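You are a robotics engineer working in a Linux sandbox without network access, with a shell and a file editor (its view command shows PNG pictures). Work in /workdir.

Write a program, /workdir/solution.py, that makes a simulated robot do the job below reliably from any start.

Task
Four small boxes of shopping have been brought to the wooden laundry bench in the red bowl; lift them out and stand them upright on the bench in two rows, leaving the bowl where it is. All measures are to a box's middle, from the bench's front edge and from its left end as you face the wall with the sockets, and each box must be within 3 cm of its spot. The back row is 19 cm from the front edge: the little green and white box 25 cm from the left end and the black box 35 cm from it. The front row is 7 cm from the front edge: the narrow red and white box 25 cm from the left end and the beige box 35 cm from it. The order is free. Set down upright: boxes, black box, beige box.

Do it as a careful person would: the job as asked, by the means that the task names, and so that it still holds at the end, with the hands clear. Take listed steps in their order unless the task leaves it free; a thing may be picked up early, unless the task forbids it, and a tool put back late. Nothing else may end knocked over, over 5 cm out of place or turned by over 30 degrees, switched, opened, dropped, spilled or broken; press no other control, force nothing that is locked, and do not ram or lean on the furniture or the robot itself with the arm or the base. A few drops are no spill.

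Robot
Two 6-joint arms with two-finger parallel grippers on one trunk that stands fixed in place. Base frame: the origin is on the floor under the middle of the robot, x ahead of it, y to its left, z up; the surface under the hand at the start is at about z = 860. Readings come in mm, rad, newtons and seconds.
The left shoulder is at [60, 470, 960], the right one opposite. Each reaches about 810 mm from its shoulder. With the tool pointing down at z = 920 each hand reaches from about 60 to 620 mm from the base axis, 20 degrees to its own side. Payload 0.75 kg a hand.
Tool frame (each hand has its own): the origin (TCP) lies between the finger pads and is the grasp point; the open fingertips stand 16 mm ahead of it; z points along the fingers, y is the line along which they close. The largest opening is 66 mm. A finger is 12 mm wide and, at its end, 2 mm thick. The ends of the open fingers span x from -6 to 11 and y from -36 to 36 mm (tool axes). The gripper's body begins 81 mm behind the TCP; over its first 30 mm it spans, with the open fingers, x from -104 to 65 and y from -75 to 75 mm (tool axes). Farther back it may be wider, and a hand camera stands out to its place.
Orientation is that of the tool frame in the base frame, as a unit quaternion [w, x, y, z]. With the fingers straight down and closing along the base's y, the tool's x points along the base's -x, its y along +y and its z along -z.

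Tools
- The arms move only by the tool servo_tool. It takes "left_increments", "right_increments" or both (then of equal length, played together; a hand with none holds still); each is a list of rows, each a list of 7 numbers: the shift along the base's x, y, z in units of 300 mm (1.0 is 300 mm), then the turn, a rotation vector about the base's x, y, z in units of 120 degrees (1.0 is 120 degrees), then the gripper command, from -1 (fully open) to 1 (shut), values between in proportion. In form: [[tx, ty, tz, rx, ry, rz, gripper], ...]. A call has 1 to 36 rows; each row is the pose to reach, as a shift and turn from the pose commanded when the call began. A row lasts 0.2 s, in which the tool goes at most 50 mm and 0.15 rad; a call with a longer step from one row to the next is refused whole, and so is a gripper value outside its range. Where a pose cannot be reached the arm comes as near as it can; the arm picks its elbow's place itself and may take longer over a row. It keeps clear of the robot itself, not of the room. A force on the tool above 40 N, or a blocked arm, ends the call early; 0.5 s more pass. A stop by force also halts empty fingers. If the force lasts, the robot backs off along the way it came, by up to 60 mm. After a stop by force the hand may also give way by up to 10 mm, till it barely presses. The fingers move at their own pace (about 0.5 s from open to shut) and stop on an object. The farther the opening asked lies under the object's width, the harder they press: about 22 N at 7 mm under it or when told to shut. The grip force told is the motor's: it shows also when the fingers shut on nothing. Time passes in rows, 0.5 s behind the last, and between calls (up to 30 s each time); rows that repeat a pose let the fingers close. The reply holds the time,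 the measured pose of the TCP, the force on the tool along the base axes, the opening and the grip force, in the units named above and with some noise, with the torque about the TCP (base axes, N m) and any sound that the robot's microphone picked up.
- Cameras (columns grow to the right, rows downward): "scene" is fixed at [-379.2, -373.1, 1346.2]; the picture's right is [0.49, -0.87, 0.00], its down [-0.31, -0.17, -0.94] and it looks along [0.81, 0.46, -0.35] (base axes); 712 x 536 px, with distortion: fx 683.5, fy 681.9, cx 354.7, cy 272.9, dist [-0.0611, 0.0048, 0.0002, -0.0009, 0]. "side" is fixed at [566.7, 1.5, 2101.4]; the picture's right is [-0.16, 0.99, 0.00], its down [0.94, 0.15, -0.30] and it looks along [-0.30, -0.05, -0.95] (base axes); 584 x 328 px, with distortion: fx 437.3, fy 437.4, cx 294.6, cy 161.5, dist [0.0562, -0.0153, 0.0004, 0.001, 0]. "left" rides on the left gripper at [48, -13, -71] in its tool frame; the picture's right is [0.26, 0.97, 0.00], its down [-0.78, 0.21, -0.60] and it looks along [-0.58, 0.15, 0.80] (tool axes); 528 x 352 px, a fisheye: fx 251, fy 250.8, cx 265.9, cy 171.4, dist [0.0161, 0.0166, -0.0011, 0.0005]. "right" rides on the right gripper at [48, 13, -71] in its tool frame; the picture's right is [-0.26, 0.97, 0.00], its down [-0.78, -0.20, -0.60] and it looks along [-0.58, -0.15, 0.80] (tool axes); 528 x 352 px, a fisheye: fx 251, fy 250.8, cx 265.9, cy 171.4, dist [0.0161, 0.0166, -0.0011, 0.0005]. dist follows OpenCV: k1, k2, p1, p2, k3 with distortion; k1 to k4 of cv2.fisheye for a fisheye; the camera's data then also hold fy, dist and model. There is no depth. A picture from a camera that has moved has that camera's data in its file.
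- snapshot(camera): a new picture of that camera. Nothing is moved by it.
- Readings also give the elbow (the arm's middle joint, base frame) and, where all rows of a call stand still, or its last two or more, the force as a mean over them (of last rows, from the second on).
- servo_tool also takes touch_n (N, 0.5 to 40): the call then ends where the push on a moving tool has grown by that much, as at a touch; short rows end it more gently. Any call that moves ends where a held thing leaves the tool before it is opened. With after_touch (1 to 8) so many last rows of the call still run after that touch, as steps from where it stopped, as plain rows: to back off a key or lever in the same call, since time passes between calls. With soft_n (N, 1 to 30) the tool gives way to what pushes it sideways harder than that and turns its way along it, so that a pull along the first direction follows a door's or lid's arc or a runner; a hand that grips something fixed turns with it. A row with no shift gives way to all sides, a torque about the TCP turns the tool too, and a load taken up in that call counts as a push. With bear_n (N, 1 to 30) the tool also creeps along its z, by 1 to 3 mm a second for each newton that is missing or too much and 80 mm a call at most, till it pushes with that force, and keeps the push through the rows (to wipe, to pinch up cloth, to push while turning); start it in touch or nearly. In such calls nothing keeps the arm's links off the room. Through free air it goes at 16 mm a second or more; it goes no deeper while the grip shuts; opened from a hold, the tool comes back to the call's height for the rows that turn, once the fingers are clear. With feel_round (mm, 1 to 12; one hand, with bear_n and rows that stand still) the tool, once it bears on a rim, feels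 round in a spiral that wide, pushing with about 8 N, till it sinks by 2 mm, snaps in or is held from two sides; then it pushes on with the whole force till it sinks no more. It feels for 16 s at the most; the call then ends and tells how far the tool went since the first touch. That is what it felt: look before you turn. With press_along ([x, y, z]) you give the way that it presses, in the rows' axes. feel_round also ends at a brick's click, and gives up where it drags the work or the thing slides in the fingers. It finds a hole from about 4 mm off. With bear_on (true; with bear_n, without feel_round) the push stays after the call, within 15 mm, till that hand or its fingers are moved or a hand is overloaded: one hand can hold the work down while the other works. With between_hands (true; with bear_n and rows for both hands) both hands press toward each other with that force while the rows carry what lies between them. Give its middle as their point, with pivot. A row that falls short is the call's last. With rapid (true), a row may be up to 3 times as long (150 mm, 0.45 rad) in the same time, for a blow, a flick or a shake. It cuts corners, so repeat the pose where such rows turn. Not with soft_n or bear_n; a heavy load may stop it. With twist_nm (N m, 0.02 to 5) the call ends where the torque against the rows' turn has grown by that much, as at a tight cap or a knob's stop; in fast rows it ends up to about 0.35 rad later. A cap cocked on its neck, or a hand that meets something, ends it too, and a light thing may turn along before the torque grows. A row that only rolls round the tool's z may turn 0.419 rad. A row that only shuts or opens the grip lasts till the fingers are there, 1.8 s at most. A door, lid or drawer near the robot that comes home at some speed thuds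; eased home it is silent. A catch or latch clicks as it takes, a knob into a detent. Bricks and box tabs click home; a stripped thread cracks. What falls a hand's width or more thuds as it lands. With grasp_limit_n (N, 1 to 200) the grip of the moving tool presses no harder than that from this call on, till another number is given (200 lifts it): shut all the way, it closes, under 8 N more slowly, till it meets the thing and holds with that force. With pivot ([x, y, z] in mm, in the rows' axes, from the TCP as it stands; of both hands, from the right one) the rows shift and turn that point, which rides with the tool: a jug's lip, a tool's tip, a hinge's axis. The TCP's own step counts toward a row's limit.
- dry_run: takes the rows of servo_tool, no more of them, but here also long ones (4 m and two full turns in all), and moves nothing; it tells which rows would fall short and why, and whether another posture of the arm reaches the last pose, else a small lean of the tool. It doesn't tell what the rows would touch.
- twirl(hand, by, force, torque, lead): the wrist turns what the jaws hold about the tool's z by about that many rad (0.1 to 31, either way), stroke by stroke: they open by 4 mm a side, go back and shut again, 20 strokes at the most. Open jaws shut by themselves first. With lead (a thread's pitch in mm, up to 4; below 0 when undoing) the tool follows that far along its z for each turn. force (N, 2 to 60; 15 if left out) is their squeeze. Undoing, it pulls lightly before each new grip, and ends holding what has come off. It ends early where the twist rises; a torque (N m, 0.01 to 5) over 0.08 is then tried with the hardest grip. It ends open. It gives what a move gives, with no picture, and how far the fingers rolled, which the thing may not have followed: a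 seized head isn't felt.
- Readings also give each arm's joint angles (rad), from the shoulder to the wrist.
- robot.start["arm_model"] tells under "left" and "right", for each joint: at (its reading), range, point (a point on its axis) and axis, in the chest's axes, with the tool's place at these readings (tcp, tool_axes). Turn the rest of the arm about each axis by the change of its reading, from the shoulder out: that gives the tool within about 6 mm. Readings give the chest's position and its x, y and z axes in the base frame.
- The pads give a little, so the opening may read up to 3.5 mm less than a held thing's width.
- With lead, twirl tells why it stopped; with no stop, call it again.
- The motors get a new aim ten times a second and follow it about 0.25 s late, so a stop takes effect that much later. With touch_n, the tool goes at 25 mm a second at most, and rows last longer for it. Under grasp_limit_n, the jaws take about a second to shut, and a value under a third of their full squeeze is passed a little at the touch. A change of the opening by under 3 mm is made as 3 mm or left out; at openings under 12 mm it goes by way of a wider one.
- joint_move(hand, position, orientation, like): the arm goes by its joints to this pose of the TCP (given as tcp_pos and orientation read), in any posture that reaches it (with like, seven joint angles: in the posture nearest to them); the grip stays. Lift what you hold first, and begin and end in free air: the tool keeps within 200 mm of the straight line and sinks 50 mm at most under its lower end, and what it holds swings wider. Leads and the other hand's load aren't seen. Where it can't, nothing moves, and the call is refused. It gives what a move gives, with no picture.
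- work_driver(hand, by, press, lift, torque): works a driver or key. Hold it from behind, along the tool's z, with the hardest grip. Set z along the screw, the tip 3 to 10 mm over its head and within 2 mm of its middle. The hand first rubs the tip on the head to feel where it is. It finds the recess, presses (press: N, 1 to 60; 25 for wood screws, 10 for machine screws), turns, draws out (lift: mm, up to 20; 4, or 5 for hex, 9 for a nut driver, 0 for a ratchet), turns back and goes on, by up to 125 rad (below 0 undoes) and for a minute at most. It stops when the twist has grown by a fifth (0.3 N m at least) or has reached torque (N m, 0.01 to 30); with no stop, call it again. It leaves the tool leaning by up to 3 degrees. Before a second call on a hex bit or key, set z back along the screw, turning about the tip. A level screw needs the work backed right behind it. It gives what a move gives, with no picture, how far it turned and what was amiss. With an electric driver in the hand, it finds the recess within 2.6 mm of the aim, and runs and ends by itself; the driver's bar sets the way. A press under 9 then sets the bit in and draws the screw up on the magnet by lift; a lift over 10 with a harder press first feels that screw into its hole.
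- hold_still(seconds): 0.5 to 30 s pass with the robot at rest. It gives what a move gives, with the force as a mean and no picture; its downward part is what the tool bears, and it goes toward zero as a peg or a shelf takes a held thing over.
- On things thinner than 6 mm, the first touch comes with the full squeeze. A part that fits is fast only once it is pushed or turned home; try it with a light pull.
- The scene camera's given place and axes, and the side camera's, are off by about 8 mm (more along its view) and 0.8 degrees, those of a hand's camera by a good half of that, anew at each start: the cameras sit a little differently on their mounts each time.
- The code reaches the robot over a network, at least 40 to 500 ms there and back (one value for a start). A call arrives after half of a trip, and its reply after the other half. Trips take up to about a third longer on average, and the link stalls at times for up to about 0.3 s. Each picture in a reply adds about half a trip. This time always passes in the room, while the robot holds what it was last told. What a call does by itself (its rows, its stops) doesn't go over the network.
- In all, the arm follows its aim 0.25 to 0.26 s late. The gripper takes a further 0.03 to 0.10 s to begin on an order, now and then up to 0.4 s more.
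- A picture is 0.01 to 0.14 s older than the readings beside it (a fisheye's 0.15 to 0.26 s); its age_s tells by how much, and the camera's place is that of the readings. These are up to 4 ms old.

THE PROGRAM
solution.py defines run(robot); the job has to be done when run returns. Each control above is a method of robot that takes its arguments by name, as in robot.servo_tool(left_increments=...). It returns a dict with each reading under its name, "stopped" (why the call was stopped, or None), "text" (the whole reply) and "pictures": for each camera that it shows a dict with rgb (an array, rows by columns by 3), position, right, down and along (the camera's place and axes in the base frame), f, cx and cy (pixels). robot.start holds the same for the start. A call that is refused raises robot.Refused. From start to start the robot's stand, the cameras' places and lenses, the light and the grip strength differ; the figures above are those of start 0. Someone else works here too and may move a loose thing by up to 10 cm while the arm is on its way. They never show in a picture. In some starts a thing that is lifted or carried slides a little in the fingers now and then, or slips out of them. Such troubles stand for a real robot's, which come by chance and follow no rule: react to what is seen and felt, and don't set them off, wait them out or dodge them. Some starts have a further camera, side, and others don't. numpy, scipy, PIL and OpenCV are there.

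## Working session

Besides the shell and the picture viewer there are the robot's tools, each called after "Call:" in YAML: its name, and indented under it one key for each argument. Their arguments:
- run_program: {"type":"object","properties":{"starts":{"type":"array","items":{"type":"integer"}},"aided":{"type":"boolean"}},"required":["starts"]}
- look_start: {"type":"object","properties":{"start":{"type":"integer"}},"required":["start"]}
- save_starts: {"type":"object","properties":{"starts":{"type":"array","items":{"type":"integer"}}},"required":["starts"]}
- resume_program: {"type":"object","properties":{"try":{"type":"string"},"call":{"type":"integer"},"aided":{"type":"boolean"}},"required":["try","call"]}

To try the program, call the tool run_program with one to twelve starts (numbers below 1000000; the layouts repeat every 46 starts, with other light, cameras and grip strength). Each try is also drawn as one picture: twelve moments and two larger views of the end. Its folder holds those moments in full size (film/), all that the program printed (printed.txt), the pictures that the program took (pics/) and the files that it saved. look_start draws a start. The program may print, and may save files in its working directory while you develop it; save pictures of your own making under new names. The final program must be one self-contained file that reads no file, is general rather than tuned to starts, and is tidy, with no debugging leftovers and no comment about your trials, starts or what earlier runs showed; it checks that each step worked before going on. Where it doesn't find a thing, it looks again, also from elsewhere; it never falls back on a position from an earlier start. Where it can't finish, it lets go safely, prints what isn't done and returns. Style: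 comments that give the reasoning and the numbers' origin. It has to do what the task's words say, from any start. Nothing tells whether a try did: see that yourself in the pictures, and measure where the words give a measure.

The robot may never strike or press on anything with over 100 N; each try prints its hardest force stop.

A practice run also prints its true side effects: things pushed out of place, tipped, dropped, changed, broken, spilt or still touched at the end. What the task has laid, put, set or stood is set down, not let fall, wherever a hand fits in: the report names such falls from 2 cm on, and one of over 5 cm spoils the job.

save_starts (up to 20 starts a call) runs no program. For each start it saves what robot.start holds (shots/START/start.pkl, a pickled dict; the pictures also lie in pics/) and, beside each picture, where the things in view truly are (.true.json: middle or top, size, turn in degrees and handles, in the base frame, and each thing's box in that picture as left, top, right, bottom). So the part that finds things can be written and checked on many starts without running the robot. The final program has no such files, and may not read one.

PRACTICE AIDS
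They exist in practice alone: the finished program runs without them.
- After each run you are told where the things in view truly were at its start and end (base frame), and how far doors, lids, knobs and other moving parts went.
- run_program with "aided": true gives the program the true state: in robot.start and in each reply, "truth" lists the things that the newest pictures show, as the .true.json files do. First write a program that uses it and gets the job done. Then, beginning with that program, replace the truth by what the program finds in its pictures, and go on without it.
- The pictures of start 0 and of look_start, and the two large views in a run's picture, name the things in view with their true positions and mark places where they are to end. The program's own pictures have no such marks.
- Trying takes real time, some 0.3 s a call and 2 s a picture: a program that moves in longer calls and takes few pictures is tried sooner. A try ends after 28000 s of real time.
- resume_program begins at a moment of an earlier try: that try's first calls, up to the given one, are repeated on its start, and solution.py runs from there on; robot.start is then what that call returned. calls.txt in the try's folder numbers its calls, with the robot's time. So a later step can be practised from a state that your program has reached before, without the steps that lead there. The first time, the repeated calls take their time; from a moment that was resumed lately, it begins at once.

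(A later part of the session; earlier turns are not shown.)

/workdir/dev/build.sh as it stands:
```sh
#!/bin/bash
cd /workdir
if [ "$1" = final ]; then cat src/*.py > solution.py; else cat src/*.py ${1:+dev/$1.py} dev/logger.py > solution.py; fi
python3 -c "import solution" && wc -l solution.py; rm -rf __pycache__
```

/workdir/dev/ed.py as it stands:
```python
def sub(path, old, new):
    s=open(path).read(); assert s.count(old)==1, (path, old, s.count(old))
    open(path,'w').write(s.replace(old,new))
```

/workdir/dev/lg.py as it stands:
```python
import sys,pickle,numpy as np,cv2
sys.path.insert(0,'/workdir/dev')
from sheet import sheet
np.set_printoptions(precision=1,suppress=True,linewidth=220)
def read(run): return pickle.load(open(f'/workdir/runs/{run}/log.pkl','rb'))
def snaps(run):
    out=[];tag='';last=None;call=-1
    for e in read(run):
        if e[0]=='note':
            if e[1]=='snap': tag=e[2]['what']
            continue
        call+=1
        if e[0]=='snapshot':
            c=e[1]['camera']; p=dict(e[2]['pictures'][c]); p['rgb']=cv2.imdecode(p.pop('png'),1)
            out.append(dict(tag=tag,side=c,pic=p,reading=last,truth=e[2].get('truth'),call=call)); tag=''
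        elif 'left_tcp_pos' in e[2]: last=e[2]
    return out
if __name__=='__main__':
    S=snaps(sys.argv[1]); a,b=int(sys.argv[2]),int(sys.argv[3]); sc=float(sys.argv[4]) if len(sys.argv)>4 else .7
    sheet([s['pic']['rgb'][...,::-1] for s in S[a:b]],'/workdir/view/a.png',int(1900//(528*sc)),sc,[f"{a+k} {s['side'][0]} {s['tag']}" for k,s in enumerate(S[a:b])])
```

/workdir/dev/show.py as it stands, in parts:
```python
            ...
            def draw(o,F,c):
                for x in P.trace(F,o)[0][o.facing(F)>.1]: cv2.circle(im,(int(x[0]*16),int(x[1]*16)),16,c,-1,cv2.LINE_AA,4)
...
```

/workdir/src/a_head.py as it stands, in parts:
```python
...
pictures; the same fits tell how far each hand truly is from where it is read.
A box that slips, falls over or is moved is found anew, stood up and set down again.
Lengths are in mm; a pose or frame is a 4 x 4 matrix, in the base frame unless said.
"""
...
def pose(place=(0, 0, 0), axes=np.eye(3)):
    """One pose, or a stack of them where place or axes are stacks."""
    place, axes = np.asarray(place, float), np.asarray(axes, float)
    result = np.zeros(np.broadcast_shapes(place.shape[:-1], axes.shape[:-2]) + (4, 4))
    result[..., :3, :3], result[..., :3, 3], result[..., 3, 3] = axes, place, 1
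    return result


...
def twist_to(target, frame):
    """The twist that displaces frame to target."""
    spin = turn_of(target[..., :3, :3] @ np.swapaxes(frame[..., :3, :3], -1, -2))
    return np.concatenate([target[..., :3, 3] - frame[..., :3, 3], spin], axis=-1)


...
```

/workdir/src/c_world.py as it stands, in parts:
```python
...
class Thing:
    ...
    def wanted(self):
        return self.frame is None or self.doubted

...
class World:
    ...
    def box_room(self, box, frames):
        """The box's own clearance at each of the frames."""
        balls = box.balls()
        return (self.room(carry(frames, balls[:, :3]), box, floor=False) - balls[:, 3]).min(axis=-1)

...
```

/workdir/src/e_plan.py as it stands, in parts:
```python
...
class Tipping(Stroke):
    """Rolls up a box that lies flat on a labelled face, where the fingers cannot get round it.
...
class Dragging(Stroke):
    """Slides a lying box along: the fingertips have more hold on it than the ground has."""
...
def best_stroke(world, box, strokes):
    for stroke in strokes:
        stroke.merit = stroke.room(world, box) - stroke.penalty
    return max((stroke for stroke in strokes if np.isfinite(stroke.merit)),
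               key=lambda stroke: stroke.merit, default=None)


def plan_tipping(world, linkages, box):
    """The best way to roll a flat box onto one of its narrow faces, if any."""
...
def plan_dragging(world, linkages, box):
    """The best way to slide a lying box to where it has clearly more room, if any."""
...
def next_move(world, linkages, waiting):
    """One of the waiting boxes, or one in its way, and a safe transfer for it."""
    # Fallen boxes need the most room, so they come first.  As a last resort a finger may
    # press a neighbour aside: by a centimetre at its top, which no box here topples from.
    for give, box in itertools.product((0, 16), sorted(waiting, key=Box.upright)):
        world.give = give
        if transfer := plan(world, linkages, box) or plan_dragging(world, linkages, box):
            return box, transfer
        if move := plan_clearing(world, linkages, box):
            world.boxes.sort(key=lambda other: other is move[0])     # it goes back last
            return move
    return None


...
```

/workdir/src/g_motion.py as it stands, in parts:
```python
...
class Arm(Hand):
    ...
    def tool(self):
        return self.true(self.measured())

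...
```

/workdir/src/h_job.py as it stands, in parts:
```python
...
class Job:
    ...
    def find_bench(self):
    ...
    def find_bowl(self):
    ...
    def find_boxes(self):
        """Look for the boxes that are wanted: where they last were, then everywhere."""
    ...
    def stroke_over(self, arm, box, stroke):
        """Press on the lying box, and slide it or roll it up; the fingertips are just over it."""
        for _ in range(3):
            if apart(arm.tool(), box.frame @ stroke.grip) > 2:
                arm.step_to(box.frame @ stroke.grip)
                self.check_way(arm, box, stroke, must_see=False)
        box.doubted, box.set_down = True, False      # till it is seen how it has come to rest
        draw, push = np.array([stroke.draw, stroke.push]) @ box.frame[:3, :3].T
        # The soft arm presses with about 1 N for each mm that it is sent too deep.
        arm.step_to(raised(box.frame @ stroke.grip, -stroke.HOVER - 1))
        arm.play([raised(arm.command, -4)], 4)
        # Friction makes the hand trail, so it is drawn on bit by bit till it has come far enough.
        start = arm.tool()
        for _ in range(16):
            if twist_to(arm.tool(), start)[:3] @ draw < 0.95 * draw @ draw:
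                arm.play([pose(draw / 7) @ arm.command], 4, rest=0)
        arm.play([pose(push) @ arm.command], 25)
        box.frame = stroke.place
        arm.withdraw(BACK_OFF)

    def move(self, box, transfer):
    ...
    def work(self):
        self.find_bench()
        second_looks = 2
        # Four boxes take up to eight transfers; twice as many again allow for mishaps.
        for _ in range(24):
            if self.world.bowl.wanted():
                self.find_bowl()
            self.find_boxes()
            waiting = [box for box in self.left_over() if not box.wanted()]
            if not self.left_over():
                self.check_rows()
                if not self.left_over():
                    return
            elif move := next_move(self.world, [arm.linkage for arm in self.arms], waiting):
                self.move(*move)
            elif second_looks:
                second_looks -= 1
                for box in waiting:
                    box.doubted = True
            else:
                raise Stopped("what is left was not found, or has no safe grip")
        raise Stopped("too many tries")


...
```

```bash
cd /workdir; cat src/f_belief.py src/g_motion.py
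```

```text
# ---------------------------------------------------------------- knowing where things are

# The spreads of an arm's errors.  Its pose is reckoned from the motors, so the true one
# differs by an offset in each joint (largest at the wrist), by the place of the arm's
# foot, by the seat of the hand, and by a part that changes with posture and load.
ARM_SPREAD = np.r_[np.radians([0.7, 1.5, 2, 3, 3, 3]), [3.5] * 3, [2] * 3, [0.018] * 3,
                   [1.5] * 3, [0.011] * 3]
PASSING = slice(15, 21)
MOVED = 130.0                        # someone may move a thing by up to 10 cm
PLANAR = np.eye(6)[[0, 1, 5]]        # the twists of a thing that stays on its support


class Hand:
    """Where an arm's tool and camera truly are, given where they are read."""

    def __init__(self, side, start):
        self.side, self.linkage = side, Linkage(side, start)
        self.errors = np.zeros(len(ARM_SPREAD))
        self.looked_from = read_tool(start, side)
        picture = Picture(start["pictures"][side])
        self.read_mount = inverse(self.looked_from) @ picture.read_pose
        # The camera sits some millimetres off its given place; its view of the fingers tells how.
        fingers = finger_outline(start[side + "_width"])
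        fit = Fit(3, Overlay(picture, fingers, 1, lambda u: inverse(self.read_mount) @ pose(4 * u)))
        self.mount = inverse(fit.frame) if fit.quality > 0.5 else self.read_mount

    def error_twists(self, read):
        """The tool's twist for a unit of each error, one to a column."""
        in_hand = np.kron(np.eye(2), read[:3, :3])
        return np.hstack([self.linkage.joint_twists(read), np.eye(6, 3), in_hand, in_hand])

    def riding_twists(self, read, frame):
        """The same for a frame that rides with the tool."""
        twists = self.error_twists(read)
        twists[:3] += np.cross(twists[3:].T, frame[:3, 3] - read[:3, 3]).T
        return twists

    def true(self, read):
        return displaced(read, self.error_twists(read) @ self.errors)

    def read(self, true):
        """The reading at which the tool is truly at the given pose."""
        read = true
        for _ in range(2):
            read = displaced(true, -self.error_twists(read) @ self.errors)
        return read


def read_tool(reading, side):
    w, x, y, z = reading[side + "_orientation"]
    return pose(reading[side + "_tcp_pos"], Rotation.from_quat([x, y, z, w]).as_matrix())


def distinct(frames, count, gap):
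    """The first so many frames that lie over gap from each earlier one."""
    for _ in range(count):
        if len(frames):
            yield frames[0]
            frames = frames[apart(frames, frames[0], 30) > gap]


class View:
    """A picture, with the hand that took it and the best guess at its camera's true pose."""

    def __init__(self, hand, data, opening):
        self.hand, self.picture = hand, Picture(data)
        self.read = self.picture.read_pose @ inverse(hand.read_mount)
        mask_fingers(self.picture, inverse(hand.mount), opening)
        self.update()

    def update(self):
        self.camera = self.hand.true(self.read) @ self.hand.mount
        self.eye, self.to_camera = self.camera[:3, 3], inverse(self.camera)

    def outline(self, world, thing, frames):
        """The thing's outline, and which points of it show when it is at each frame."""
        outline = thing.outline(carry(inverse(frames), self.eye[None]).reshape(-1, 3).mean(axis=0))
        shown = outline.facing(self.to_camera @ frames)
        return outline, shown * world.in_sight(self.eye, carry(frames, outline.points), thing)

    def label_contrast(self, world, box):
        """About 1 where the label shows the box's z to point to its top, -1 if to its foot."""
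        level, hue = BANDS[box.name]
        across, height = grid(np.linspace(-0.3, 0.3, 7), (level, -level, 0.28, -0.28)).T
        contrast = 0.0
        for x, y in ((1, 0), (-1, 0), (0, 1), (0, -1)):
            on_face = np.c_[x / 2 + y * across, y / 2 + x * across, height]
            points = carry(box.frame, on_face * box.size)
            pixels = self.picture.project(carry(self.to_camera, points))
            colours = sample(self.picture.log, pixels).reshape(-1, 4, 3)
            labelled = x != 0
            if box.name == "red":
                # It is square, so only their white over and under the name tells its labels.
                labelled = (colours[:, 2:] @ [1, -1, 0]).mean(axis=0).max() < 0.5
            sight = self.eye - points.mean(axis=0)
            if labelled and sight @ box.frame[:3, :2] @ [x, y] > 0.25 * np.linalg.norm(sight):
                shows = sample(self.picture.free, pixels) * world.in_sight(self.eye, points, box)
                band, mirrored = (colours[:, :2] @ hue).T
                contrast += np.mean((band - mirrored) * shows.reshape(-1, 4)[:, :2].min(axis=1))
        return contrast


def likeliest(world, views, thing, guesses):
    """The few distinct guesses that have the thing's colour and lie best on edges."""
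    patch, colours = thing.colours(guesses[0])
    if thing.frame is not None:
        guesses = guesses[apart(guesses, thing.frame) < MOVED]
    likeness = [view.picture.likeness(carry(view.to_camera @ guesses, patch), colours)
                for view in views]
    guesses = guesses[np.max(likeness, axis=0) > 0.7]
    merit = np.zeros(len(guesses))
    for view, first in itertools.product(views, range(0, len(guesses), 1000)):
        some = guesses[first:first + 1000]
        outline, shown = view.outline(world, thing, some)
        merit[first:first + 1000] += support(view.picture, outline, view.to_camera @ some, shown, 4)
    return distinct(guesses[np.argsort(-merit)], 4, 18)


class Belief:
    """A Kalman filter over the arms' errors and the place and yaw of each thing."""

    def __init__(self, world, hands):
        self.world, self.hands = world, hands
        ends = np.cumsum([0] + [len(ARM_SPREAD)] * len(hands) + [3] * len(world.things))
        self.slots = {owner: np.arange(a, b)
                      for owner, a, b in zip([*hands, *world.things], ends, ends[1:])}
        self.cover = np.eye(ends[-1])
        for hand in hands:
            # The errors turn the tool by degrees, yet shift it by only some 5 mm.
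            cover, shift = np.diag(ARM_SPREAD ** 2), hand.error_twists(hand.looked_from)[:3]
            gain = cover @ shift.T @ inverse(shift @ cover @ shift.T + 7 ** 2 * np.eye(3))
            self.cover[np.ix_(self.slots[hand], self.slots[hand])] = cover - gain @ shift @ cover

    def tied(self, thing, frame, hand, read, spread):
        """The covariance once the thing is known only from this hand, to so many mm."""
        cover, its, own = self.cover.copy(), self.slots[thing], self.slots[hand]
        link = PLANAR @ hand.riding_twists(read, frame)
        cover[its] = link @ cover[own]
        cover[:, its] = cover[:, own] @ link.T
        cover[its, its] += np.square([spread, spread, spread / 50])
        return cover

    def put(self, box, frame, hand, read):
        """The hand has left or found the box at this frame, give or take a few mm."""
        box.frame, box.doubted, self.cover = frame, False, self.tied(box, frame, hand, read, 4)

    def age(self, view):
        """The passing part of an arm's error is forgotten over a move of some 150 mm."""
        hand, slot = view.hand, self.slots[view.hand][PASSING]
        kept = np.exp(-(apart(view.read, hand.looked_from, 200) + 10) / 150)
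        hand.errors[PASSING] *= kept
        self.cover[slot] *= kept
        self.cover[:, slot] *= kept
        self.cover[slot, slot] += (1 - kept ** 2) * ARM_SPREAD[PASSING] ** 2
        hand.looked_from = view.read

    def take_in(self, view, searching):
        """Learn from a view, and search it for any wanted things; returns what it shows plainly."""
        self.age(view)
        view.update()
        seen = []
        for thing in self.world.things:
            sighting = None
            if thing in searching and thing.wanted():
                sighting = self.search(view, thing)
            elif not thing.wanted():
                sighting = Sighting(self, view, thing, thing.frame, self.cover)
                thing.doubted = sighting.refuted()
            if sighting and sighting.good():
                self.adopt(sighting)
                view.update()
                seen += [thing] * sighting.plain()
        return seen

    def search(self, view, thing):
        """The best sighting of the thing anywhere, if there is a sure one."""
        hand, read = view.hand, view.read
        sightings = [Sighting(self, view, thing, guess, self.tied(thing, guess, hand, read, 8))
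                     for guess in likeliest(self.world, [view], thing, thing.guesses(self.world))]
        return max((sighting for sighting in sightings if sighting.sure()),
                   key=lambda sighting: sighting.fit.merit(), default=None)

    def recover(self, views, box):
        """Find a box that may have fallen over.  That takes views from several sides."""
        best, least = None, 18           # what chance edges gather stays under this merit
        # Left free to lean on something, an outline also fits print better: that counts less.
        resting, free = ((5, 5, 0, 0, 0, 0.12), 1), ((6, 6, 5, 0.15, 0.15, 0.12), 0.7)
        for attitude in (*UPRIGHT, *LYING[:2], *LEANING):
            for guess, (spread, worth) in itertools.product(
                    likeliest(self.world, views, box, box.guesses(self.world, attitude)),
                    [free] + [resting] * bool(np.abs(attitude[2]).max() > 0.99)):
                fit = Fit(6, *(Overlay(view.picture, *view.outline(self.world, box, guess),
                                       lambda u, eye=view.to_camera: eye @ displaced(guess, u * spread))
                               for view in views))
                if fit.quality > 0.5 and worth * fit.merit(0.35) > least:
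                    best, least = displaced(guess, fit.deviations * spread), worth * fit.merit(0.35)
        if best is None:
            return
        self.put(box, best, views[-1].hand, views[-1].read)
        if box.tumbled or not box.upright():
            # Either end may be its top; only a plain label shows that it stands on its head.
            contrast = sum(view.label_contrast(self.world, box) for view in views)
            box.tumbled = not (box.upright() and contrast > 0.5)
            if contrast < -0.5 * best[2, 2]:
                box.frame = best @ pose(axes=HEADLONG[0])

    def adopt(self, sighting):
        sighting.thing.frame, sighting.thing.doubted = sighting.guess, False
        change = sighting.ways @ sighting.fit.deviations
        self.cover = sighting.cover - sighting.ways @ (np.eye(6) - sighting.fit.cover) @ sighting.ways.T
        for hand in self.hands:
            hand.errors += change[self.slots[hand]]
        for thing in self.world.things:
            if thing.frame is not None:
                thing.frame = displaced(thing.frame, change[self.slots[thing]] @ PLANAR)


class Sighting:
    """A thing's outline fitted to a view, starting from a guess at its frame."""

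    def __init__(self, belief, view, thing, guess, cover):
        self.thing, self.guess, self.cover = thing, guess, cover
        hand, own, its = view.hand, belief.slots[view.hand], belief.slots[thing]
        twists = hand.error_twists(view.read)
        # How each unknown moves the thing in the camera's eye; from that, the six
        # independent ways in which the belief may be off and have it show here.
        effect = np.zeros((6, len(cover)))
        effect[:, own], effect[:, its] = -hand.riding_twists(view.read, guess), PLANAR.T
        self.ways = cover @ effect.T @ inverse(np.linalg.cholesky(effect @ cover @ effect.T)).T

        def frames_at(deviations):
            change = deviations @ self.ways.T
            tools = displaced(view.read, (hand.errors + change[..., own]) @ twists.T)
            return inverse(tools @ hand.mount) @ displaced(guess, change[..., its] @ PLANAR)

        self.fit = Fit(6, Overlay(view.picture, *view.outline(belief.world, thing, guess), frames_at))
        patch, colours = thing.colours(guess)
        self.likeness = view.picture.likeness(carry(self.fit.frame, patch), colours)
        # A top that is seen nearly edge-on shows only gloss, or what lies behind it.
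        sight = view.eye - carry(guess, patch).mean(axis=0)
        if sight[2] < 0.25 * np.linalg.norm(sight):
            self.likeness = 0.5

    # A true outline mostly gathers a quality of 0.6 to 0.85, a false one 0.5 at most.

    def good(self):
        """Enough to learn from, where the thing is expected."""
        least = 0.45 if self.likeness > 0.3 else 0.6         # gloss may hide the colour
        return (self.fit.points >= 10 and self.fit.quality > least
                and np.linalg.norm(self.fit.deviations) < 5.5)

    def plain(self):
        """Enough to confirm that the thing stands where it is expected."""
        # Dark edges in shade are faint; there the right colour makes up for it.
        return bool(self.good() and self.fit.points >= 16
                    and (self.fit.quality > 0.5 or self.likeness > 0.85))

    def sure(self):
        """Enough to find the thing where it was not expected."""
        return (self.good() and self.fit.points >= 20
                and self.fit.quality > 0.56 and self.likeness > 0.75)

    def refuted(self):
        """The thing ought to show, and does not."""
        return self.fit.points >= self.thing.telling and self.fit.quality < 0.33


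def seen_in_hand(picture, mount, box, held, down):
    """A held box's frame in the tool's, from a picture; down is in the tool's frame too."""
    to_camera = inverse(mount)

    def fitted(guess):
        # Between the pads it is free only along x and z, and about y.
        spread = np.array([3, 0.7, 4, 0.015, 0.06, 0.015])
        return Fit(6, Overlay(picture, box.edges, box.edges.facing(to_camera @ guess),
                              lambda u: to_camera @ displaced(np.eye(4), u * spread) @ guess))

    best, par = fitted(held), 0.45       # so near the camera, chance edges are strong as well
    if best.quality < 0.62:
        # It may have swung and sunk to anywhere that leaves some of it between the pads:
        # the best of a coarse grid of such poses are each tried again on a fine one.
        guesses = held[None]
        for shifts, swings, blur in ((range(-44, 45, 4), range(-54, 55, 6), 5),
                                     ((-2, 0, 2), (-3, 0, 3), 2)):
            steps = grid(shifts, [0], shifts, [0], np.radians(swings), [0])
            guesses = displaced(guesses[:300, None], steps).reshape(-1, 4, 4)
            tips = carry(inverse(guesses), np.array([[3, 0, 13.0]]))[:, 0]
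            guesses = guesses[(rounded_distance(tips, box.size / 2) < 5)
                              & ((guesses - held)[:, :3, 3] @ down > -5)]
            frames = to_camera @ guesses
            merit = support(picture, box.edges, frames, box.edges.facing(frames), blur, par)
            guesses = guesses[np.argsort(-merit)]
        rival = max(map(fitted, distinct(guesses, 5, 10)), key=lambda fit: fit.merit(par))
        if rival.merit(par) > max(best.merit(par), 0) + 3:
            best = rival
    return mount @ best.frame if best.points >= 12 and best.quality > par else held


# ---------------------------------------------------------------- moving

GRIP_N = 12              # holds these light boxes with a wide margin, and dents no carton


class Stopped(Exception):
    """A step did not go as it should; the argument says how."""


class Blocked(Stopped):
    """A move cannot be made, or the robot stopped it for the force that it read."""


class Arm(Hand):
    """Moves one arm; its methods take true poses of the tool."""

    def __init__(self, robot, side):
        super().__init__(side, robot.start)
        self.robot, self.reading = robot, robot.start
        self.command = self.measured()
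        self.opening = OPEN

    def measured(self):
        return read_tool(self.reading, self.side)

    def tool(self):
        return self.true(self.measured())

    def width(self):
        return self.reading[self.side + "_width"]

    def view(self):
        data = self.robot.snapshot(camera=self.side)["pictures"][self.side]
        return View(self, data, self.width())

    def play(self, commands, step, rest=2):
        """Send the commands, at most step mm to a row, and rest there so many rows."""
        # The straighter the arm, the larger the force that its friction and haste read as.
        slack = self.linkage.reach - np.linalg.norm(self.linkage.stretch(np.array(commands)), axis=1)
        rows = between([self.command, *commands], min(step, 15 + slack.min() / 4), 0.12)[1:]
        rows = np.concatenate([rows, np.repeat(rows[-1:], rest, axis=0)])
        for part in np.array_split(rows, len(rows) // 36 + 1):
            # The servo's units are 300 mm and 120 degrees; its gripper runs from 1 (shut) to -1.
            twists = twist_to(part, self.command) / np.repeat([300, np.radians(120)], 3)
            increments = np.c_[twists, np.full(len(part), 1 - 2 * self.opening / OPEN)]
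            try:
                self.reading = self.robot.servo_tool(
                    **{self.side + "_increments": increments.tolist()}, grasp_limit_n=GRIP_N)
            except self.robot.Refused as reason:
                raise Blocked(f"a move of the {self.side} arm was refused: {reason}") from reason
            self.command = part[-1]
            if self.reading["stopped"] or "out of reach" in self.reading["text"]:
                # After either, the robot counts the next rows from where the tool has got to.
                self.command = self.measured()
                if "left the tool" in (self.reading["stopped"] or ""):
                    raise Stopped(f"a box slipped out of the {self.side} hand")
                if self.reading["stopped"]:
                    raise Blocked(f"the {self.side} arm was {self.reading['stopped']}")
                return

    def follow(self, path, step=20):
        """Go along a path; the lead that the command has over the soft arm fades out."""
        for tries_left in (2, 1, 0):
            lead = twist_to(self.command, self.measured())
            fading = np.maximum(1 - np.arange(1, len(path) + 1)[:, None] / min(len(path), 5), 0)
            reads = displaced(np.array([self.read(tool) for tool in path]), fading * lead)
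            try:
                return self.play(self.linkage.leant_in(reads, spare=5), step)
            except Blocked:
                # Friction alone can read as the 40 N that stop a move: try the rest slowly.
                if not tries_left:
                    raise
                path, step = path[np.argmin(apart(path, self.tool(), 100)):], 7

    def step_to(self, tool):
        """Make a short move from where the tool is read, which makes up for sag and friction."""
        miss = twist_to(self.read(tool), self.measured())
        command = displaced(self.command, miss)
        # Sag and friction take up to 25 mm and 4 degrees; a longer lead would press on something.
        lead = twist_to(command, self.read(tool))
        for part, most in ((lead[:3], 32), (lead[3:], 0.11)):
            part *= min(1, most / np.linalg.norm(part))
        self.play([self.linkage.leant_in(displaced(self.read(tool), lead), spare=5)], 10)

    def grip(self, opening):
        """Open or shut the fingers; under a force limit they take about a second."""
        self.opening = opening
        self.play([self.command], 10, rest=6)

    def travel(self, tool):
        """Take the empty hand up to the travelling height, across, and down to the pose."""
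        for _ in range(2):
            here = self.tool()
            ends = [raised(end, max(TRAVEL_Z - end[2, 3], 0)) for end in (here, tool)]
            path = self.linkage.leant_in(between([here, *ends, tool], 30, 0.11))
            if not self.linkage.reaches(path[1:]).all():
                # The short way round would take the wrist past a stop: go by its middle.
                middle = (ends[0][:3, 3] + ends[1][:3, 3]) / 2
                dx, dy, _ = middle - self.linkage.shoulder
                ends.insert(1, pose(middle, hand_axes(np.arctan2(dy, dx), 0.2)))
                path = self.linkage.leant_in(between([here, *ends, tool], 30, 0.11))
            self.follow(path[1:], 40)
            if apart(self.tool(), tool) < 30:
                return
        raise Stopped(f"the {self.side} hand did not get to where it was sent")

    def withdraw(self, distance):
        """Draw the open hand back along its fingers."""
        here = self.tool()
        self.follow(self.linkage.leant_in(between([here, backed(here, distance)]))[1:])


def viewpoint(target, distance, yaw, slant):
    """The tool's pose from which its camera sees target at this slant from the vertical."""
    # The camera rides at (48, -71) in the tool's x and z.  A sight line 18 degrees off the
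    # fingers' direction passes midway between their tips and the picture's upper edge.
    off = np.radians(18)
    axes = hand_axes(np.radians(yaw), np.radians(slant) - off)
    sight = np.array([-np.sin(off), 0, np.cos(off)])
    return pose(np.asarray(target) - axes @ (np.array([48, 0, -71]) + distance * sight), axes)
```

```bash
cd /workdir; cat dev/ed.py; cat dev/exp11.py; python3 - <<'EOF'
import sys
sys.path.insert(0, 'dev')
from ed import sub
sub('src/h_job.py', '''        # Friction makes the hand trail, so it is drawn on bit by bit till it has come far enough.
        start = arm.tool()
        for _ in range(16):
            if twist_to(arm.tool(), start)[:3] @ draw < 0.95 * draw @ draw:
''', '''        # Friction makes the hand trail, so it is drawn on bit by bit till it has come far enough;
        # the last 4 mm come of themselves, as the arm follows its aim a quarter second late.
        start, length = arm.tool(), np.linalg.norm(draw)
        for _ in range(16):
            if twist_to(arm.tool(), start)[:3] @ draw / length < length - 4:
''')
sub('src/h_job.py', '''        # Four boxes take up to eight transfers; twice as many again allow for mishaps.
        for _ in range(24):
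''', '''        # Four boxes take up to eight transfers; each fall may take as many again to put right.
        for _ in range(40):
''')
sub('src/e_plan.py', '''    # Fallen boxes need the most room, so they come first.  As a last resort a finger may
    # press a neighbour aside: by a centimetre at its top, which no box here topples from.
''', '''    # Fallen boxes need the most room, so they come first.  As a last resort a finger may ease
    # a neighbour or the bowl aside: by a centimetre at the top, which no box here topples from.
''')
sub('src/a_head.py', '''A box that slips, falls over or is moved is found anew, stood up and set down again.
''', '''A box that slips, falls over or is moved is found anew, stood up and set down again;
where the fingers cannot get round it, it is first rolled onto a side or slid clear.
''')
EOF
dev/build.sh exp11; awk 'length>104{print FILENAME": "FNR}' src/*.py; python3 -m pyflakes --version 2>/dev/null; ls runs | tail -8
```

```text
def sub(path, old, new):
    s=open(path).read(); assert s.count(old)==1, (path, old, s.count(old))
    open(path,'w').write(s.replace(old,new))


# ---- development: roll a flat box up again and again
NAME='green'; COUNT=16
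_TRUE={'black':'black dye box','red':'laces box','green':'floss box','beige':'plasters box'}
def _truth(arm): return [t for t in arm.reading['truth'] if t['name']==_TRUE[NAME]][0]
def _stroke(self,arm,box,stroke):
    for _ in range(3):
        if apart(arm.tool(), box.frame @ stroke.grip) > 2:
            arm.step_to(box.frame @ stroke.grip)
            self.check_way(arm, box, stroke, must_see=False)
    box.doubted, box.set_down = True, False
    draw, push = np.array([stroke.draw, stroke.push]) @ box.frame[:3, :3].T
    arm.step_to(raised(box.frame @ stroke.grip, -stroke.HOVER - 1))
    arm.play([raised(arm.command, -4)], 4)
    start = arm.tool(); n=np.linalg.norm(draw); hs=[]
    for _ in range(16):
        if twist_to(arm.tool(), start)[:3] @ draw < SHARE[0] * draw @ draw:
            arm.play([pose(draw / 7) @ arm.command], 4, rest=0)
            hs.append((round(twist_to(arm.tool(), start)[:3] @ draw/n),round(np.diff(_truth(arm)['foot_top_z'])[0])))
    arm.play([pose(push) @ arm.command], 25)
    box.frame = stroke.place
    arm.withdraw(BACK_OFF)
    if isinstance(stroke,Tipping): print('end' if abs(stroke.draw[2])>1 else 'side',SHARE[0],hs[-3:],'->',np.diff(_truth(arm)['foot_top_z']))
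Job.stroke_over=_stroke; SHARE=[.95]
def run(robot):
    st=robot.start; st.setdefault('pictures',{})
    for s in ('left','right'): st['pictures'][s]=robot.snapshot(camera=s)['pictures'][s]
    job=Job(robot); job.find_bench(); job.find_bowl(); w=job.world; L=[a.linkage for a in job.arms]
    box=[b for b in w.boxes if b.name==NAME][0]; box.doubted=True; k=0
    for _ in range(3*COUNT):
        job.find_boxes()
        if box.wanted() or k>=COUNT: break
        if abs(box.frame[2,0])>.9:
            t=plan_dragging(w,L,box); SHARE[0]=.95
            if not t:
                ways=itertools.product(L,np.eye(3)[1+k%2:2+k%2],(1,-1),(5,10,15))
                t=best_stroke(w,box,[Tipping(l,box,s*a,n) for l,a,s,n in ways]) or plan_tipping(w,L,box); SHARE[0]=(.6,.8)[k//2%2]; k+=1
        else:
            d=box.frame[:3,0]*[1,1,0]; SHARE[0]=.95
            d=max((d,-d),key=lambda d:w.box_room(box,(pose(60*d)@box.frame)[None])[0])
            t=best_stroke(w,box,[Dragging(l,box,d*box.size[0]*1.3,0,y,n) for l in L for y in np.radians(range(0,360,30)) for n in (-10,10,30)])
        if not t: print('no plan'); break
        job.move(box,t)
1850 solution.py
032_start82
032_start83
032_start84
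032_start85
033_start84
034_start76
035_start85
036_start84
```

```bash
cd /workdir; cat > dev/exp12.py <<'EOF'


# ---- development: roll a flat box up again and again
NAME='beige'; COUNT=10
_TRUE={'black':'black dye box','red':'laces box','green':'floss box','beige':'plasters box'}
def _truth(arm): return [t for t in arm.reading['truth'] if t['name']==_TRUE[NAME]][0]
_real=Job.stroke_over
def _stroke(self,arm,box,stroke):
    _real(self,arm,box,stroke)
    print(type(stroke).__name__,'end' if abs(stroke.draw[2])>1 else 'side','->',np.diff(_truth(arm)['foot_top_z']))
Job.stroke_over=_stroke
def run(robot):
    st=robot.start; st.setdefault('pictures',{})
    for s in ('left','right'): st['pictures'][s]=robot.snapshot(camera=s)['pictures'][s]
    job=Job(robot); job.find_bench(); job.find_bowl(); w=job.world; L=[a.linkage for a in job.arms]
    box=[b for b in w.boxes if b.name==NAME][0]; box.doubted=True; k=0
    for _ in range(3*COUNT):
        job.find_boxes()
        if box.wanted() or k>=COUNT: break
        if abs(box.frame[2,0])>.9:
            t=plan_dragging(w,L,box)
            if not t:
                ways=itertools.product(L,np.eye(3)[1+k%2:2+k%2],(1,-1),(5,10,15))
                t=best_stroke(w,box,[Tipping(l,box,s*a,n) for l,a,s,n in ways]) or plan_tipping(w,L,box); k+=1
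        else:
            d=box.frame[:3,0]*[1,1,0]
            d=max((d,-d),key=lambda d:w.box_room(box,(pose(60*d)@box.frame)[None])[0])
            t=best_stroke(w,box,[Dragging(l,box,d*box.size[0]*1.3,0,y,n) for l in L for y in np.radians(range(0,360,30)) for n in (-10,10,30)])
        if not t: print('no plan'); break
        job.move(box,t)
EOF
dev/build.sh exp12; sed -n '200,230p' runs/034_start76/calls.txt | cut -c1-120; cat runs/034_start76/printed.txt | cut -c1-200 | head -40
```

```text
1836 solution.py
200 539.9 s servo_tool
201 541.3 s servo_tool
202 542.7 s servo_tool
203 544.1 s servo_tool
204 545.4 s servo_tool
205 546.8 s servo_tool
206 548.2 s servo_tool
207 549.6 s servo_tool
208 551.0 s servo_tool
209 553.7 s servo_tool
210 558.7 s servo_tool
211 563.5 s servo_tool
212 563.8 s snapshot
213 567.6 s servo_tool
214 568.0 s snapshot
215 572.0 s servo_tool
216 572.4 s snapshot
217 587.4 s servo_tool
218 587.6 s snapshot
219 590.6 s servo_tool
220 590.9 s snapshot
221 593.1 s servo_tool
222 594.7 s servo_tool
223 595.0 s snapshot
224 596.9 s servo_tool
225 598.6 s servo_tool
226 600.2 s servo_tool
227 600.5 s snapshot
228 602.2 s servo_tool
229 603.8 s servo_tool
230 604.8 s servo_tool
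move beige Dragging right from [ 287. -296.  879.] up [-1.  0. -0.] to [ 332. -251.  879.] up [-1.  0. -0.] merit 19 t 486.6
move beige Tipping right from [ 337. -249.  879.] up [-1.  0. -0.] to [ 381. -272.  899.] up [-0. -1. -0.] merit 16 t 572.0
move beige Transfer right from [ 362. -264.  899.] up [0. 1. 0.] to [275. -22. 910.] up [0. 0. 1.] merit -4 t 633.3
Trying again: a box slipped out of the right hand.
move beige Transfer right from [ 355. -265.  899.] up [0. 1. 0.] to [276. -22. 910.] up [0. 0. 1.] merit -4 t 683.9
All four boxes stand on their spots.
```

Call:
resume_program:
  try: "034_start76"
  call: 216
  aided: true

```text
start 76: the program ran to its end; ended at 1944 s after 683 calls; force stops 3, the hardest at 50 N; side effects: plasters box tipped; plasters box broken; plasters box was dropped, not set down; picture: runs/037_start76/film.png
truly, at the start (base frame, mm): laces box middle [315.0, -160.0, 924.0], turned -90.0 degrees; laundry bench top [441.0, -570.0, 860.0], turned -90.0 degrees; floss box middle [405.0, -160.0, 899.0], turned -90.0 degrees; black dye box middle [405.0, -250.0, 914.0], turned -90.0 degrees; plasters box middle [315.0, -250.0, 914.0], turned -90.0 degrees; washing up bowl middle [360.0, -250.0, 935.0], turned 0.0 degrees; comb middle [520.0, -30.0, 862.0], turned -90.0 degrees; folded glasses middle [570.0, 190.0, 881.0], turned -90.0 degrees; toothbrush middle [620.0, -243.0, 869.0], turned 180.0 degrees; wristwatch middle [620.0, 20.0, 865.0], turned -90.0 degrees; rechargeable battery middle [580.0, -480.0, 885.0], turned -90.0 degrees; laundry bench left top drawer middle [399.0, 25.0, 659.0], slid to 0.0 (shut 0.0, open 390.0); ultraviolet steriliser start button middle [707.0, -240.0, 900.0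], slid to -0.0 (shut 0.0, open 3.0)
truly, at the end (base frame, mm): laces box middle [272.0, 84.0, 920.0], turned 0.0 degrees; floss box middle [394.0, 77.0, 895.0], turned 90.0 degrees; black dye box middle [391.0, -19.0, 910.0], turned -91.0 degrees; plasters box middle [391.0, -263.0, 877.0], turned 174.0 degrees; washing up bowl middle [363.0, -248.0, 935.0], turned 0.0 degrees; rechargeable battery middle [565.0, -440.0, 885.0], turned -90.0 degrees; bathroom door handle middle [240.0, 659.0, 1009.0], turned to -0.0 degrees (shut 0.0, open 40.0); rechargeable battery middle [580.0, -480.0, 885.0], turned -90.0 degrees; door latch bolt middle [146.0, 656.0, 1009.0], slid to -0.0 (shut 0.0, open 9.0); toothbrush middle [620.0, -243.0, 869.0], turned 180.0 degrees; ultraviolet steriliser start button middle [707.0, -240.0, 900.0], slid to -0.0 (shut 0.0, open 3.0); bathroom door middle [559.0, 670.0, 1032.0], turned to 92.0 degrees (shut 0.0, open 100.0); comb middle [520.0, -30.0, 862.0], turned -90.0 degrees; handkerchief middle [554.0, -615.0, 861.0], its own corners [[469.0, -526.0, 862.0], [465.0, -689.0, 862.0], [629.0, -699.0, 861.0], [634.0, -534.0, 862.0]], 100% lying open; battery charger contact lid middle [755.0, -420.0, 930.0], turned to -0.0 degrees (shut 0.0, open 160.0); battery charger middle [751.0, -420.0, 896.0], turned -90.0 degrees
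truly, parts that move: laundry bench left top drawer slides from 0 (shut) to 390 (open) mm: 0 at the start, 0 to 0 on the way, 0 at the end; ultraviolet steriliser start button slides from 0 (shut) to 3 (open) mm: -0 at the start, -0 to -0 on the way, -0 at the end; bathroom door handle turns from 0 (shut) to 40 (open) degrees: -0 at the start, -0 to -0 on the way, -0 at the end; door latch bolt slides from 0 (shut) to 9 (open) mm: -0 at the start, -0 to -0 on the way, -0 at the end; bathroom door turns from 0 (shut) to 100 (open) degrees: 92 at the start, 92 to 92 on the way, 92 at the end; battery charger contact lid turns from 0 (shut) to 160 (open) degrees: -0 at the start, -0 to -0 on the way, -0 at the end; ultraviolet steriliser lid turns from 0 (shut) to 100 (open) degrees: -0 at the start, -0 to -0 on the way, -0 at the end; ultrasonic cleaner start button slides from 0 (shut) to 3 (open) mm: -0 at the start, -0 to -0 on the way, -0 at the end
Tipping side -> [70.]
Dragging side -> [30.]
Trying again: the right arm was stopped in row 3 (right hand): the force on the tool passed its limit at 47 N (the readings are from after the stop); the commanded pose is now the measured one.
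Dragging end -> [31.]
Tipping side -> [70.]
Dragging side -> [31.]
Trying again: the right arm was stopped in row 3 (right hand): the force on the tool passed its limit at 50 N (the readings are from after the stop); the commanded pose is now the measured one.
Dragging end -> [31.]
Tipping side -> [70.]
Dragging side -> [31.]
Dragging end -> [31.]
Tipping side -> [70.]
Dragging side -> [31.]
Tipping side -> [70.]
Dragging side -> [31.]
Dragging end -> [31.]
Tipping side -> [70.]
Dragging side -> [31.]
Dragging end -> [31.]
Tipping side -> [70.]
Dragging side -> [31.]
Trying again: the right arm was stopped in row 3 (right hand): the force on the tool passed its limit at 48 N (the readings are from after the stop); the commanded pose is now the measured one.
```

```bash
cd /workdir; cat runs/037_start76/printed.txt | cut -c1-170; cat dev/tiptrace.py; cat dev/logger.py; ls runs/037_start76
```

```text
Tipping side -> [70.]
Dragging side -> [30.]
Trying again: the right arm was stopped in row 3 (right hand): the force on the tool passed its limit at 47 N (the readings are from after the stop); the commanded pose i
Dragging end -> [31.]
Tipping side -> [70.]
Dragging side -> [31.]
Trying again: the right arm was stopped in row 3 (right hand): the force on the tool passed its limit at 50 N (the readings are from after the stop); the commanded pose i
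Dragging end -> [31.]
Tipping side -> [70.]
Dragging side -> [31.]
Dragging end -> [31.]
Tipping side -> [70.]
Dragging side -> [31.]
Tipping side -> [70.]
Dragging side -> [31.]
Dragging end -> [31.]
Tipping side -> [70.]
Dragging side -> [31.]
Dragging end -> [31.]
Tipping side -> [70.]
Dragging side -> [31.]
Trying again: the right arm was stopped in row 3 (right hand): the force on the tool passed its limit at 48 N (the readings are from after the stop); the commanded pose i
import sys; sys.path.insert(0,'/workdir/dev')
from lg import *
NAMES={'black':'black dye box','red':'laces box','green':'floss box','beige':'plasters box'}
run,name=sys.argv[1:3]; which=[int(x) for x in sys.argv[3:]]; n=-1; on=False
for e in read(run):
    if e[0]=='note':
        if e[1]=='transfer':
            n+=1; side=e[2]['side']; act=n in which; on=False
            if act: print('transfer',n,e[2]['box'],e[2]['take'][:3,3])
        if e[1]=='step' and e[2]['where']=='stroke_over' and act: on=True; print('   step miss',e[2]['miss'][:3],'lead',e[2]['lead'][:3])
        if e[1]=='look' and 'survey' in e[2]['where']: on=False
        continue
    if on and e[0]=='servo_tool':
        r=e[2]; tr=[x for x in r.get('truth') or [] if x['name']==NAMES[name]]
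        print('     ',len(e[1][side+'_increments']),np.array(r[side+'_tcp_pos']),np.array(r[side+'_wrist_force']),[(t['centre'],t['tilt'],t['foot_top_z']) for t in tr], list(r['pictures']))


# ---- development logging
import pickle as _pickle, traceback as _tb, sys as _sys
_LOG=[]
def NOTE(tag,**k): _LOG.append(('note',tag,k))
def _slim(r):
    r=dict(r); r['pictures']={c:{**{k:v for k,v in p.items() if k!='rgb'},'png':cv2.imencode('.png',p['rgb'])[1]} for c,p in r.get('pictures',{}).items()}
    return r
class _Rec:
    def __init__(s,robot): s._r=robot; s.start=robot.start; s.Refused=robot.Refused; _LOG.append(('start',{},_slim(robot.start)))
    def __getattr__(s,n):
        f=getattr(s._r,n)
        def g(**k):
            r=f(**k); _LOG.append((n,k,_slim(r))); return r
        return g
_SIGHT=[]
def _wrap(cls,name,before=None,after=None):
    f=getattr(cls,name)
    def g(*a,**k):
        who=_sys._getframe(1).f_code.co_name
        if before: before(who,*a,**k)
        r=f(*a,**k)
        if after: after(who,r,*a,**k)
        return r
    setattr(cls,name,g)
def _stack():
    f=_sys._getframe(2); o=[]
    while f:
        if f.f_code.co_name not in('g','<genexpr>','look','look_at','view_of','_stack'): o.append(f.f_code.co_name)
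        if f.f_code.co_name in('move','work'): break
        f=f.f_back
    return '<'.join(o[:2])
_wrap(Sighting,'__init__',after=lambda who,r,s,*a:_SIGHT.append((s.thing.name,int(s.fit.points),float(s.fit.quality),float(s.likeness),float(np.linalg.norm(s.fit.deviations)),who in('search','<listcomp>'),bool(s.good()))))
def _looked(who,r,job,view,*a,**k):
    arm=view.hand
    NOTE('look',where=_stack(),side=arm.side,seen=[t.name for t in r],sight=list(_SIGHT),frames={t.name:t.frame for t in job.world.things},doubted=[t.name for t in job.world.things if t.doubted and t.frame is not None],tool=arm.tool(),mount=arm.mount,camera=arm.true(arm.looked_from)@arm.mount,errors=arm.errors.copy()); _SIGHT.clear()
_wrap(Belief,'take_in',after=_looked)
_wrap(Belief,'recover',before=lambda who,B,views,box:NOTE('search',box=box.name,frames={t.name:t.frame for t in B.world.things},cameras=[v.camera for v in views],widths=[v.hand.width() for v in views],mount=views[0].hand.mount),after=lambda who,r,B,views,box:NOTE('recover',box=box.name,frame=None if box.wanted() else box.frame,votes=[] if box.wanted() else [v.label_contrast(B.world,box) for v in views]))
_wrap(Arm,'step_to',after=lambda who,r,arm,T:NOTE('step',where=who,side=arm.side,miss=twist_to(arm.tool(),T),local=(twist_to(arm.tool(),T).reshape(2,3)@T[:3,:3]).ravel(),lead=twist_to(arm.command,arm.measured())))
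_wrap(Job,'move',before=lambda who,job,box,tr:NOTE('transfer',box=box.name,side=tr.linkage.side,room=tr.room(job.world,box),take=box.frame@tr.grip,put=tr.place@tr.grip))
_wrap(Job,'look_at_load',after=lambda who,r,job,arm,box,held,*a:NOTE('hand',box=box.name,side=arm.side,before=held,after=r,tool=arm.tool(),mount=arm.mount,width=arm.width()))
_wrap(Stopped,'__init__',after=lambda who,r,s,*a:NOTE('stopped',why=str(a),where=who))
_run=run
def run(robot):
    try: _run(_Rec(robot))
    except Exception: print(_tb.format_exc())
    finally: _pickle.dump(_LOG,open('log.pkl','wb'))
calls.txt
film
film.png
log.pkl
pics
printed.txt
solution.py
```

```bash
cd /workdir; export OMP_NUM_THREADS=1; python3 dev/tiptrace.py 037_start76 beige 0 2 3 6 10 | cut -c1-200
```

```text
transfer 0 beige [ 366.5 -264.1  916.7]
   step miss [0.2 1.2 2.5] lead [  2.6   1.  -10. ]
      4 [ 363.9 -260.   912.9] [ 7.   0.4 20.2] [([334.0, -246.0, 879.0], 90, [864.0, 894.0])] []
      1 [ 364.  -259.8  912.9] [-4.8 -2.3 16.7] [([334.0, -246.0, 879.0], 90, [864.0, 894.0])] []
      1 [ 364.4 -259.7  912.8] [-9.6 -4.4 15.3] [([334.0, -246.0, 879.0], 90, [864.0, 894.0])] []
      1 [ 367.8 -261.4  912.8] [-8.1 -3.9 14.1] [([336.0, -247.0, 883.0], 90, [864.0, 903.0])] []
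      1 [ 370.4 -263.   912.3] [-8.9 -3.6 11.5] [([338.0, -248.0, 887.0], 90, [864.0, 910.0])] []
      1 [ 372.4 -263.5  912.2] [-12.6  -5.1  12.3] [([339.0, -249.0, 889.0], 90, [864.0, 914.0])] []
      1 [ 374.6 -264.8  911.9] [-11.4  -5.4  12.1] [([341.0, -250.0, 891.0], 90, [864.0, 918.0])] []
      3 [ 381.4 -269.7  884.7] [ 2.8 -0.5  8.6] [([359.0, -259.0, 900.0], 90, [864.0, 936.0])] []
      9 [ 392.3 -279.4  945.9] [-2.8  0.2 -9. ] [([360.0, -260.0, 899.0], 90, [864.0, 934.0])] []
      19 [ 362.  -264.3 1063.4] [11.7  3.7  4.4] [([360.0, -260.0, 899.0], 90, [864.0, 934.0])] []
      19 [ 309.9 -239.3 1066.3] [ -7.  -10.7  -7.1] [([360.0, -260.0, 899.0], 90, [864.0, 934.0])] []
transfer 2 beige [ 304.3 -284.7  917.4]
   step miss [-0.2  1.   1.5] lead [ 3.4 -0.3 -7.2]
      4 [ 300.5 -283.6  910.5] [ 1.1 -1.6 21.1] [([320.0, -240.0, 879.0], 90, [864.0, 894.0])] []
      1 [ 300.5 -283.6  910.6] [ 6.4  5.6 19.6] [([320.0, -240.0, 879.0], 90, [864.0, 894.0])] []
      1 [ 300.5 -283.7  910.7] [ 7.6  8.3 17.6] [([321.0, -240.0, 879.0], 90, [864.0, 894.0])] []
      1 [ 299.9 -285.5  910.7] [ 5.9  8.8 13.7] [([320.0, -241.0, 882.0], 94, [864.0, 901.0])] []
      1 [ 298.9 -287.4  910.4] [ 9.9  9.6 14.5] [([320.0, -242.0, 885.0], 98, [864.0, 907.0])] []
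      1 [ 298.1 -290.   910.4] [ 7.4 10.3 16.5] [([319.0, -244.0, 889.0], 103, [864.0, 915.0])] []
      1 [ 297.2 -291.8  910.6] [ 9.   7.9 13.3] [([318.0, -246.0, 892.0], 106, [864.0, 920.0])] []
      1 [ 296.5 -293.8  910.6] [ 7.2  6.5 13.6] [([317.0, -248.0, 895.0], 110, [864.0, 926.0])] []
      3 [ 296.9 -292.3  909.3] [-6.7 -4.  -4. ] [([318.0, -245.0, 888.0], 103, [863.0, 914.0])] []
      7 [ 297.4 -293.2  909.4] [-1.1 -0.7 -1.2] [([316.0, -246.0, 878.0], 90, [863.0, 894.0])] []
      9 [ 293.5 -301.6  976.5] [ 1.   0.8 -9.5] [([316.0, -246.0, 878.0], 90, [863.0, 894.0])] []
      22 [ 261.4 -208.7 1049.8] [1.4 2.8 8.2] [([316.0, -246.0, 878.0], 90, [863.0, 894.0])] []
transfer 3 beige [ 315.  -245.9  917.1]
   step miss [-0.3 -0.9 -0.5] lead [-1.  -0.9 -3.6]
      3 [ 314.6 -250.8  908.8] [ 0.4  0.3 11.2] [([317.0, -246.0, 878.0], 90, [863.0, 894.0])] []
   step miss [ 1.6 -0.3  3.4] lead [-2.6 -0.6 -7. ]
      4 [ 315.3 -250.   908.3] [ 0.1  0.9 21.9] [([318.0, -245.0, 878.0], 90, [863.0, 894.0])] []
      1 [ 315.5 -249.9  908.3] [-6.8 -3.1 18.6] [([318.0, -245.0, 878.0], 90, [863.0, 894.0])] []
      1 [ 315.6 -249.8  908.4] [-7.6 -2.5 18.7] [([318.0, -245.0, 878.0], 91, [863.0, 894.0])] []
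      1 [ 316.2 -249.8  908.3] [-13.4  -5.8  16. ] [([318.0, -245.0, 878.0], 91, [863.0, 894.0])] []
      1 [ 317.3 -249.8  908.4] [-15.7  -8.7  18.1] [([320.0, -244.0, 878.0], 91, [863.0, 894.0])] []
      1 [ 319.3 -249.7  908.1] [-16.4  -7.1  18.1] [([322.0, -244.0, 878.0], 91, [863.0, 894.0])] []
      1 [ 321.4 -249.5  908.5] [-16.2  -7.2  15.2] [([324.0, -244.0, 878.0], 91, [863.0, 894.0])] []
      1 [ 324.4 -249.2  908.3] [-16.3  -8.8  15.4] [([326.0, -244.0, 878.0], 91, [863.0, 894.0])] []
      1 [ 325.3 -249.3  908.5] [-16.6  -6.9  16.6] [([327.0, -244.0, 878.0], 91, [863.0, 894.0])] []
      1 [ 327.8 -249.2  908.3] [-16.5  -7.4  16.4] [([330.0, -244.0, 878.0], 91, [863.0, 894.0])] []
      3 [ 328.2 -249.2  908.3] [-15.5  -6.6  16.4] [([331.0, -244.0, 878.0], 91, [863.0, 894.0])] []
      9 [ 313.5 -250.8  971.7] [  0.7  -1.4 -10. ] [([329.0, -248.0, 878.0], 90, [863.0, 894.0])] []
      12 [ 271.6 -215.9 1046.1] [0.8 1.2 7. ] [([329.0, -248.0, 878.0], 90, [863.0, 894.0])] []
transfer 6 beige [ 300.  -288.6  917.4]
   step miss [0.  0.4 0.7] lead [-3.   0.4 -5.9]
      4 [ 297.2 -287.9  908.5] [ 4.4  0.8 22.7] [([313.0, -242.0, 878.0], 90, [863.0, 894.0])] []
      1 [ 297.2 -287.9  908.6] [ 5.4  2.5 23.3] [([313.0, -241.0, 878.0], 90, [863.0, 894.0])] []
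      1 [ 297.1 -288.   908.6] [ 7.8  6.6 21.3] [([313.0, -241.0, 878.0], 90, [863.0, 894.0])] []
      1 [ 296.6 -289.4  908.6] [ 8.9  7.1 17.3] [([313.0, -242.0, 881.0], 93, [863.0, 899.0])] []
      1 [ 296.2 -290.5  908.5] [ 8.6  7.5 18.8] [([313.0, -243.0, 882.0], 95, [863.0, 902.0])] []
      1 [ 296.1 -291.7  908.6] [ 7.8  9.2 19.2] [([312.0, -244.0, 885.0], 98, [863.0, 907.0])] []
      1 [ 295.3 -293.7  908.3] [ 7.9  7.6 17.5] [([312.0, -245.0, 888.0], 102, [863.0, 913.0])] []
      1 [ 294.8 -295.9  908.4] [ 5.2  6.9 16. ] [([311.0, -248.0, 892.0], 107, [863.0, 920.0])] []
      1 [ 293.7 -298.8  907.7] [ 5.5  4.7 16. ] [([310.0, -251.0, 896.0], 113, [863.0, 930.0])] []
      3 [ 293.6 -300.5  907.5] [-5.2 -1.5  4.9] [([310.0, -253.0, 899.0], 118, [863.0, 936.0])] []
      7 [ 293.9 -300.2  907.9] [-2.1 -0.3  3.3] [([310.0, -252.0, 899.0], 117, [863.0, 935.0])] []
      9 [ 288.2 -308.5  973.6] [-0.3  0.9 -9.1] [([311.0, -251.0, 878.0], 90, [863.0, 894.0])] []
      24 [ 256.6 -208.1 1047.8] [ 2.3 -0.3  7.1] [([311.0, -251.0, 878.0], 90, [863.0, 894.0])] []
transfer 10 beige [ 304.7 -248.4  917.1]
   step miss [ 0.1 -0.1  3.1] lead [-0.2 -3.5 -6.3]
      4 [ 305.4 -251.3  908.1] [-1.3  3.9 26.5] [([309.0, -246.0, 878.0], 91, [863.0, 893.0])] []
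      2 [ 305.9 -251.1  908.1] [-13.4  -3.7  23.2] [([309.0, -246.0, 878.0], 91, [863.0, 893.0])] []
      2 [ 309.8 -251.3  908.5] [-15.6  -6.8  17.7] [([313.0, -246.0, 878.0], 91, [863.0, 894.0])] []
      2 [ 314.5 -251.4  908.3] [-17.3  -8.7  18.6] [([318.0, -246.0, 878.0], 91, [863.0, 894.0])] []
      2 [ 318.3 -251.3  908.4] [-16.7  -8.7  16.7] [([322.0, -246.0, 878.0], 91, [863.0, 894.0])] []
      2 [ 322.1 -251.4  908.2] [-17.3  -8.   18. ] [([326.0, -246.0, 878.0], 91, [863.0, 894.0])] []
      2 [ 327.6 -251.1  908.2] [-17.5  -7.9  17.2] [([331.0, -246.0, 878.0], 91, [863.0, 894.0])] []
      2 [ 331.6 -251.   908.5] [-17.7  -6.8  17.3] [([335.0, -246.0, 878.0], 91, [863.0, 894.0])] []
      3 [ 332.1 -251.   908.5] [-15.4  -6.2  17.4] [([336.0, -246.0, 878.0], 91, [863.0, 894.0])] []
      9 [ 315.  -251.9  972.9] [-0.7 -1.  -9.2] [([333.0, -252.0, 878.0], 90, [863.0, 894.0])] []
      11 [ 276.8 -215.9 1043.7] [1.9 2.1 7.5] [([333.0, -252.0, 878.0], 90, [863.0, 894.0])] []
```

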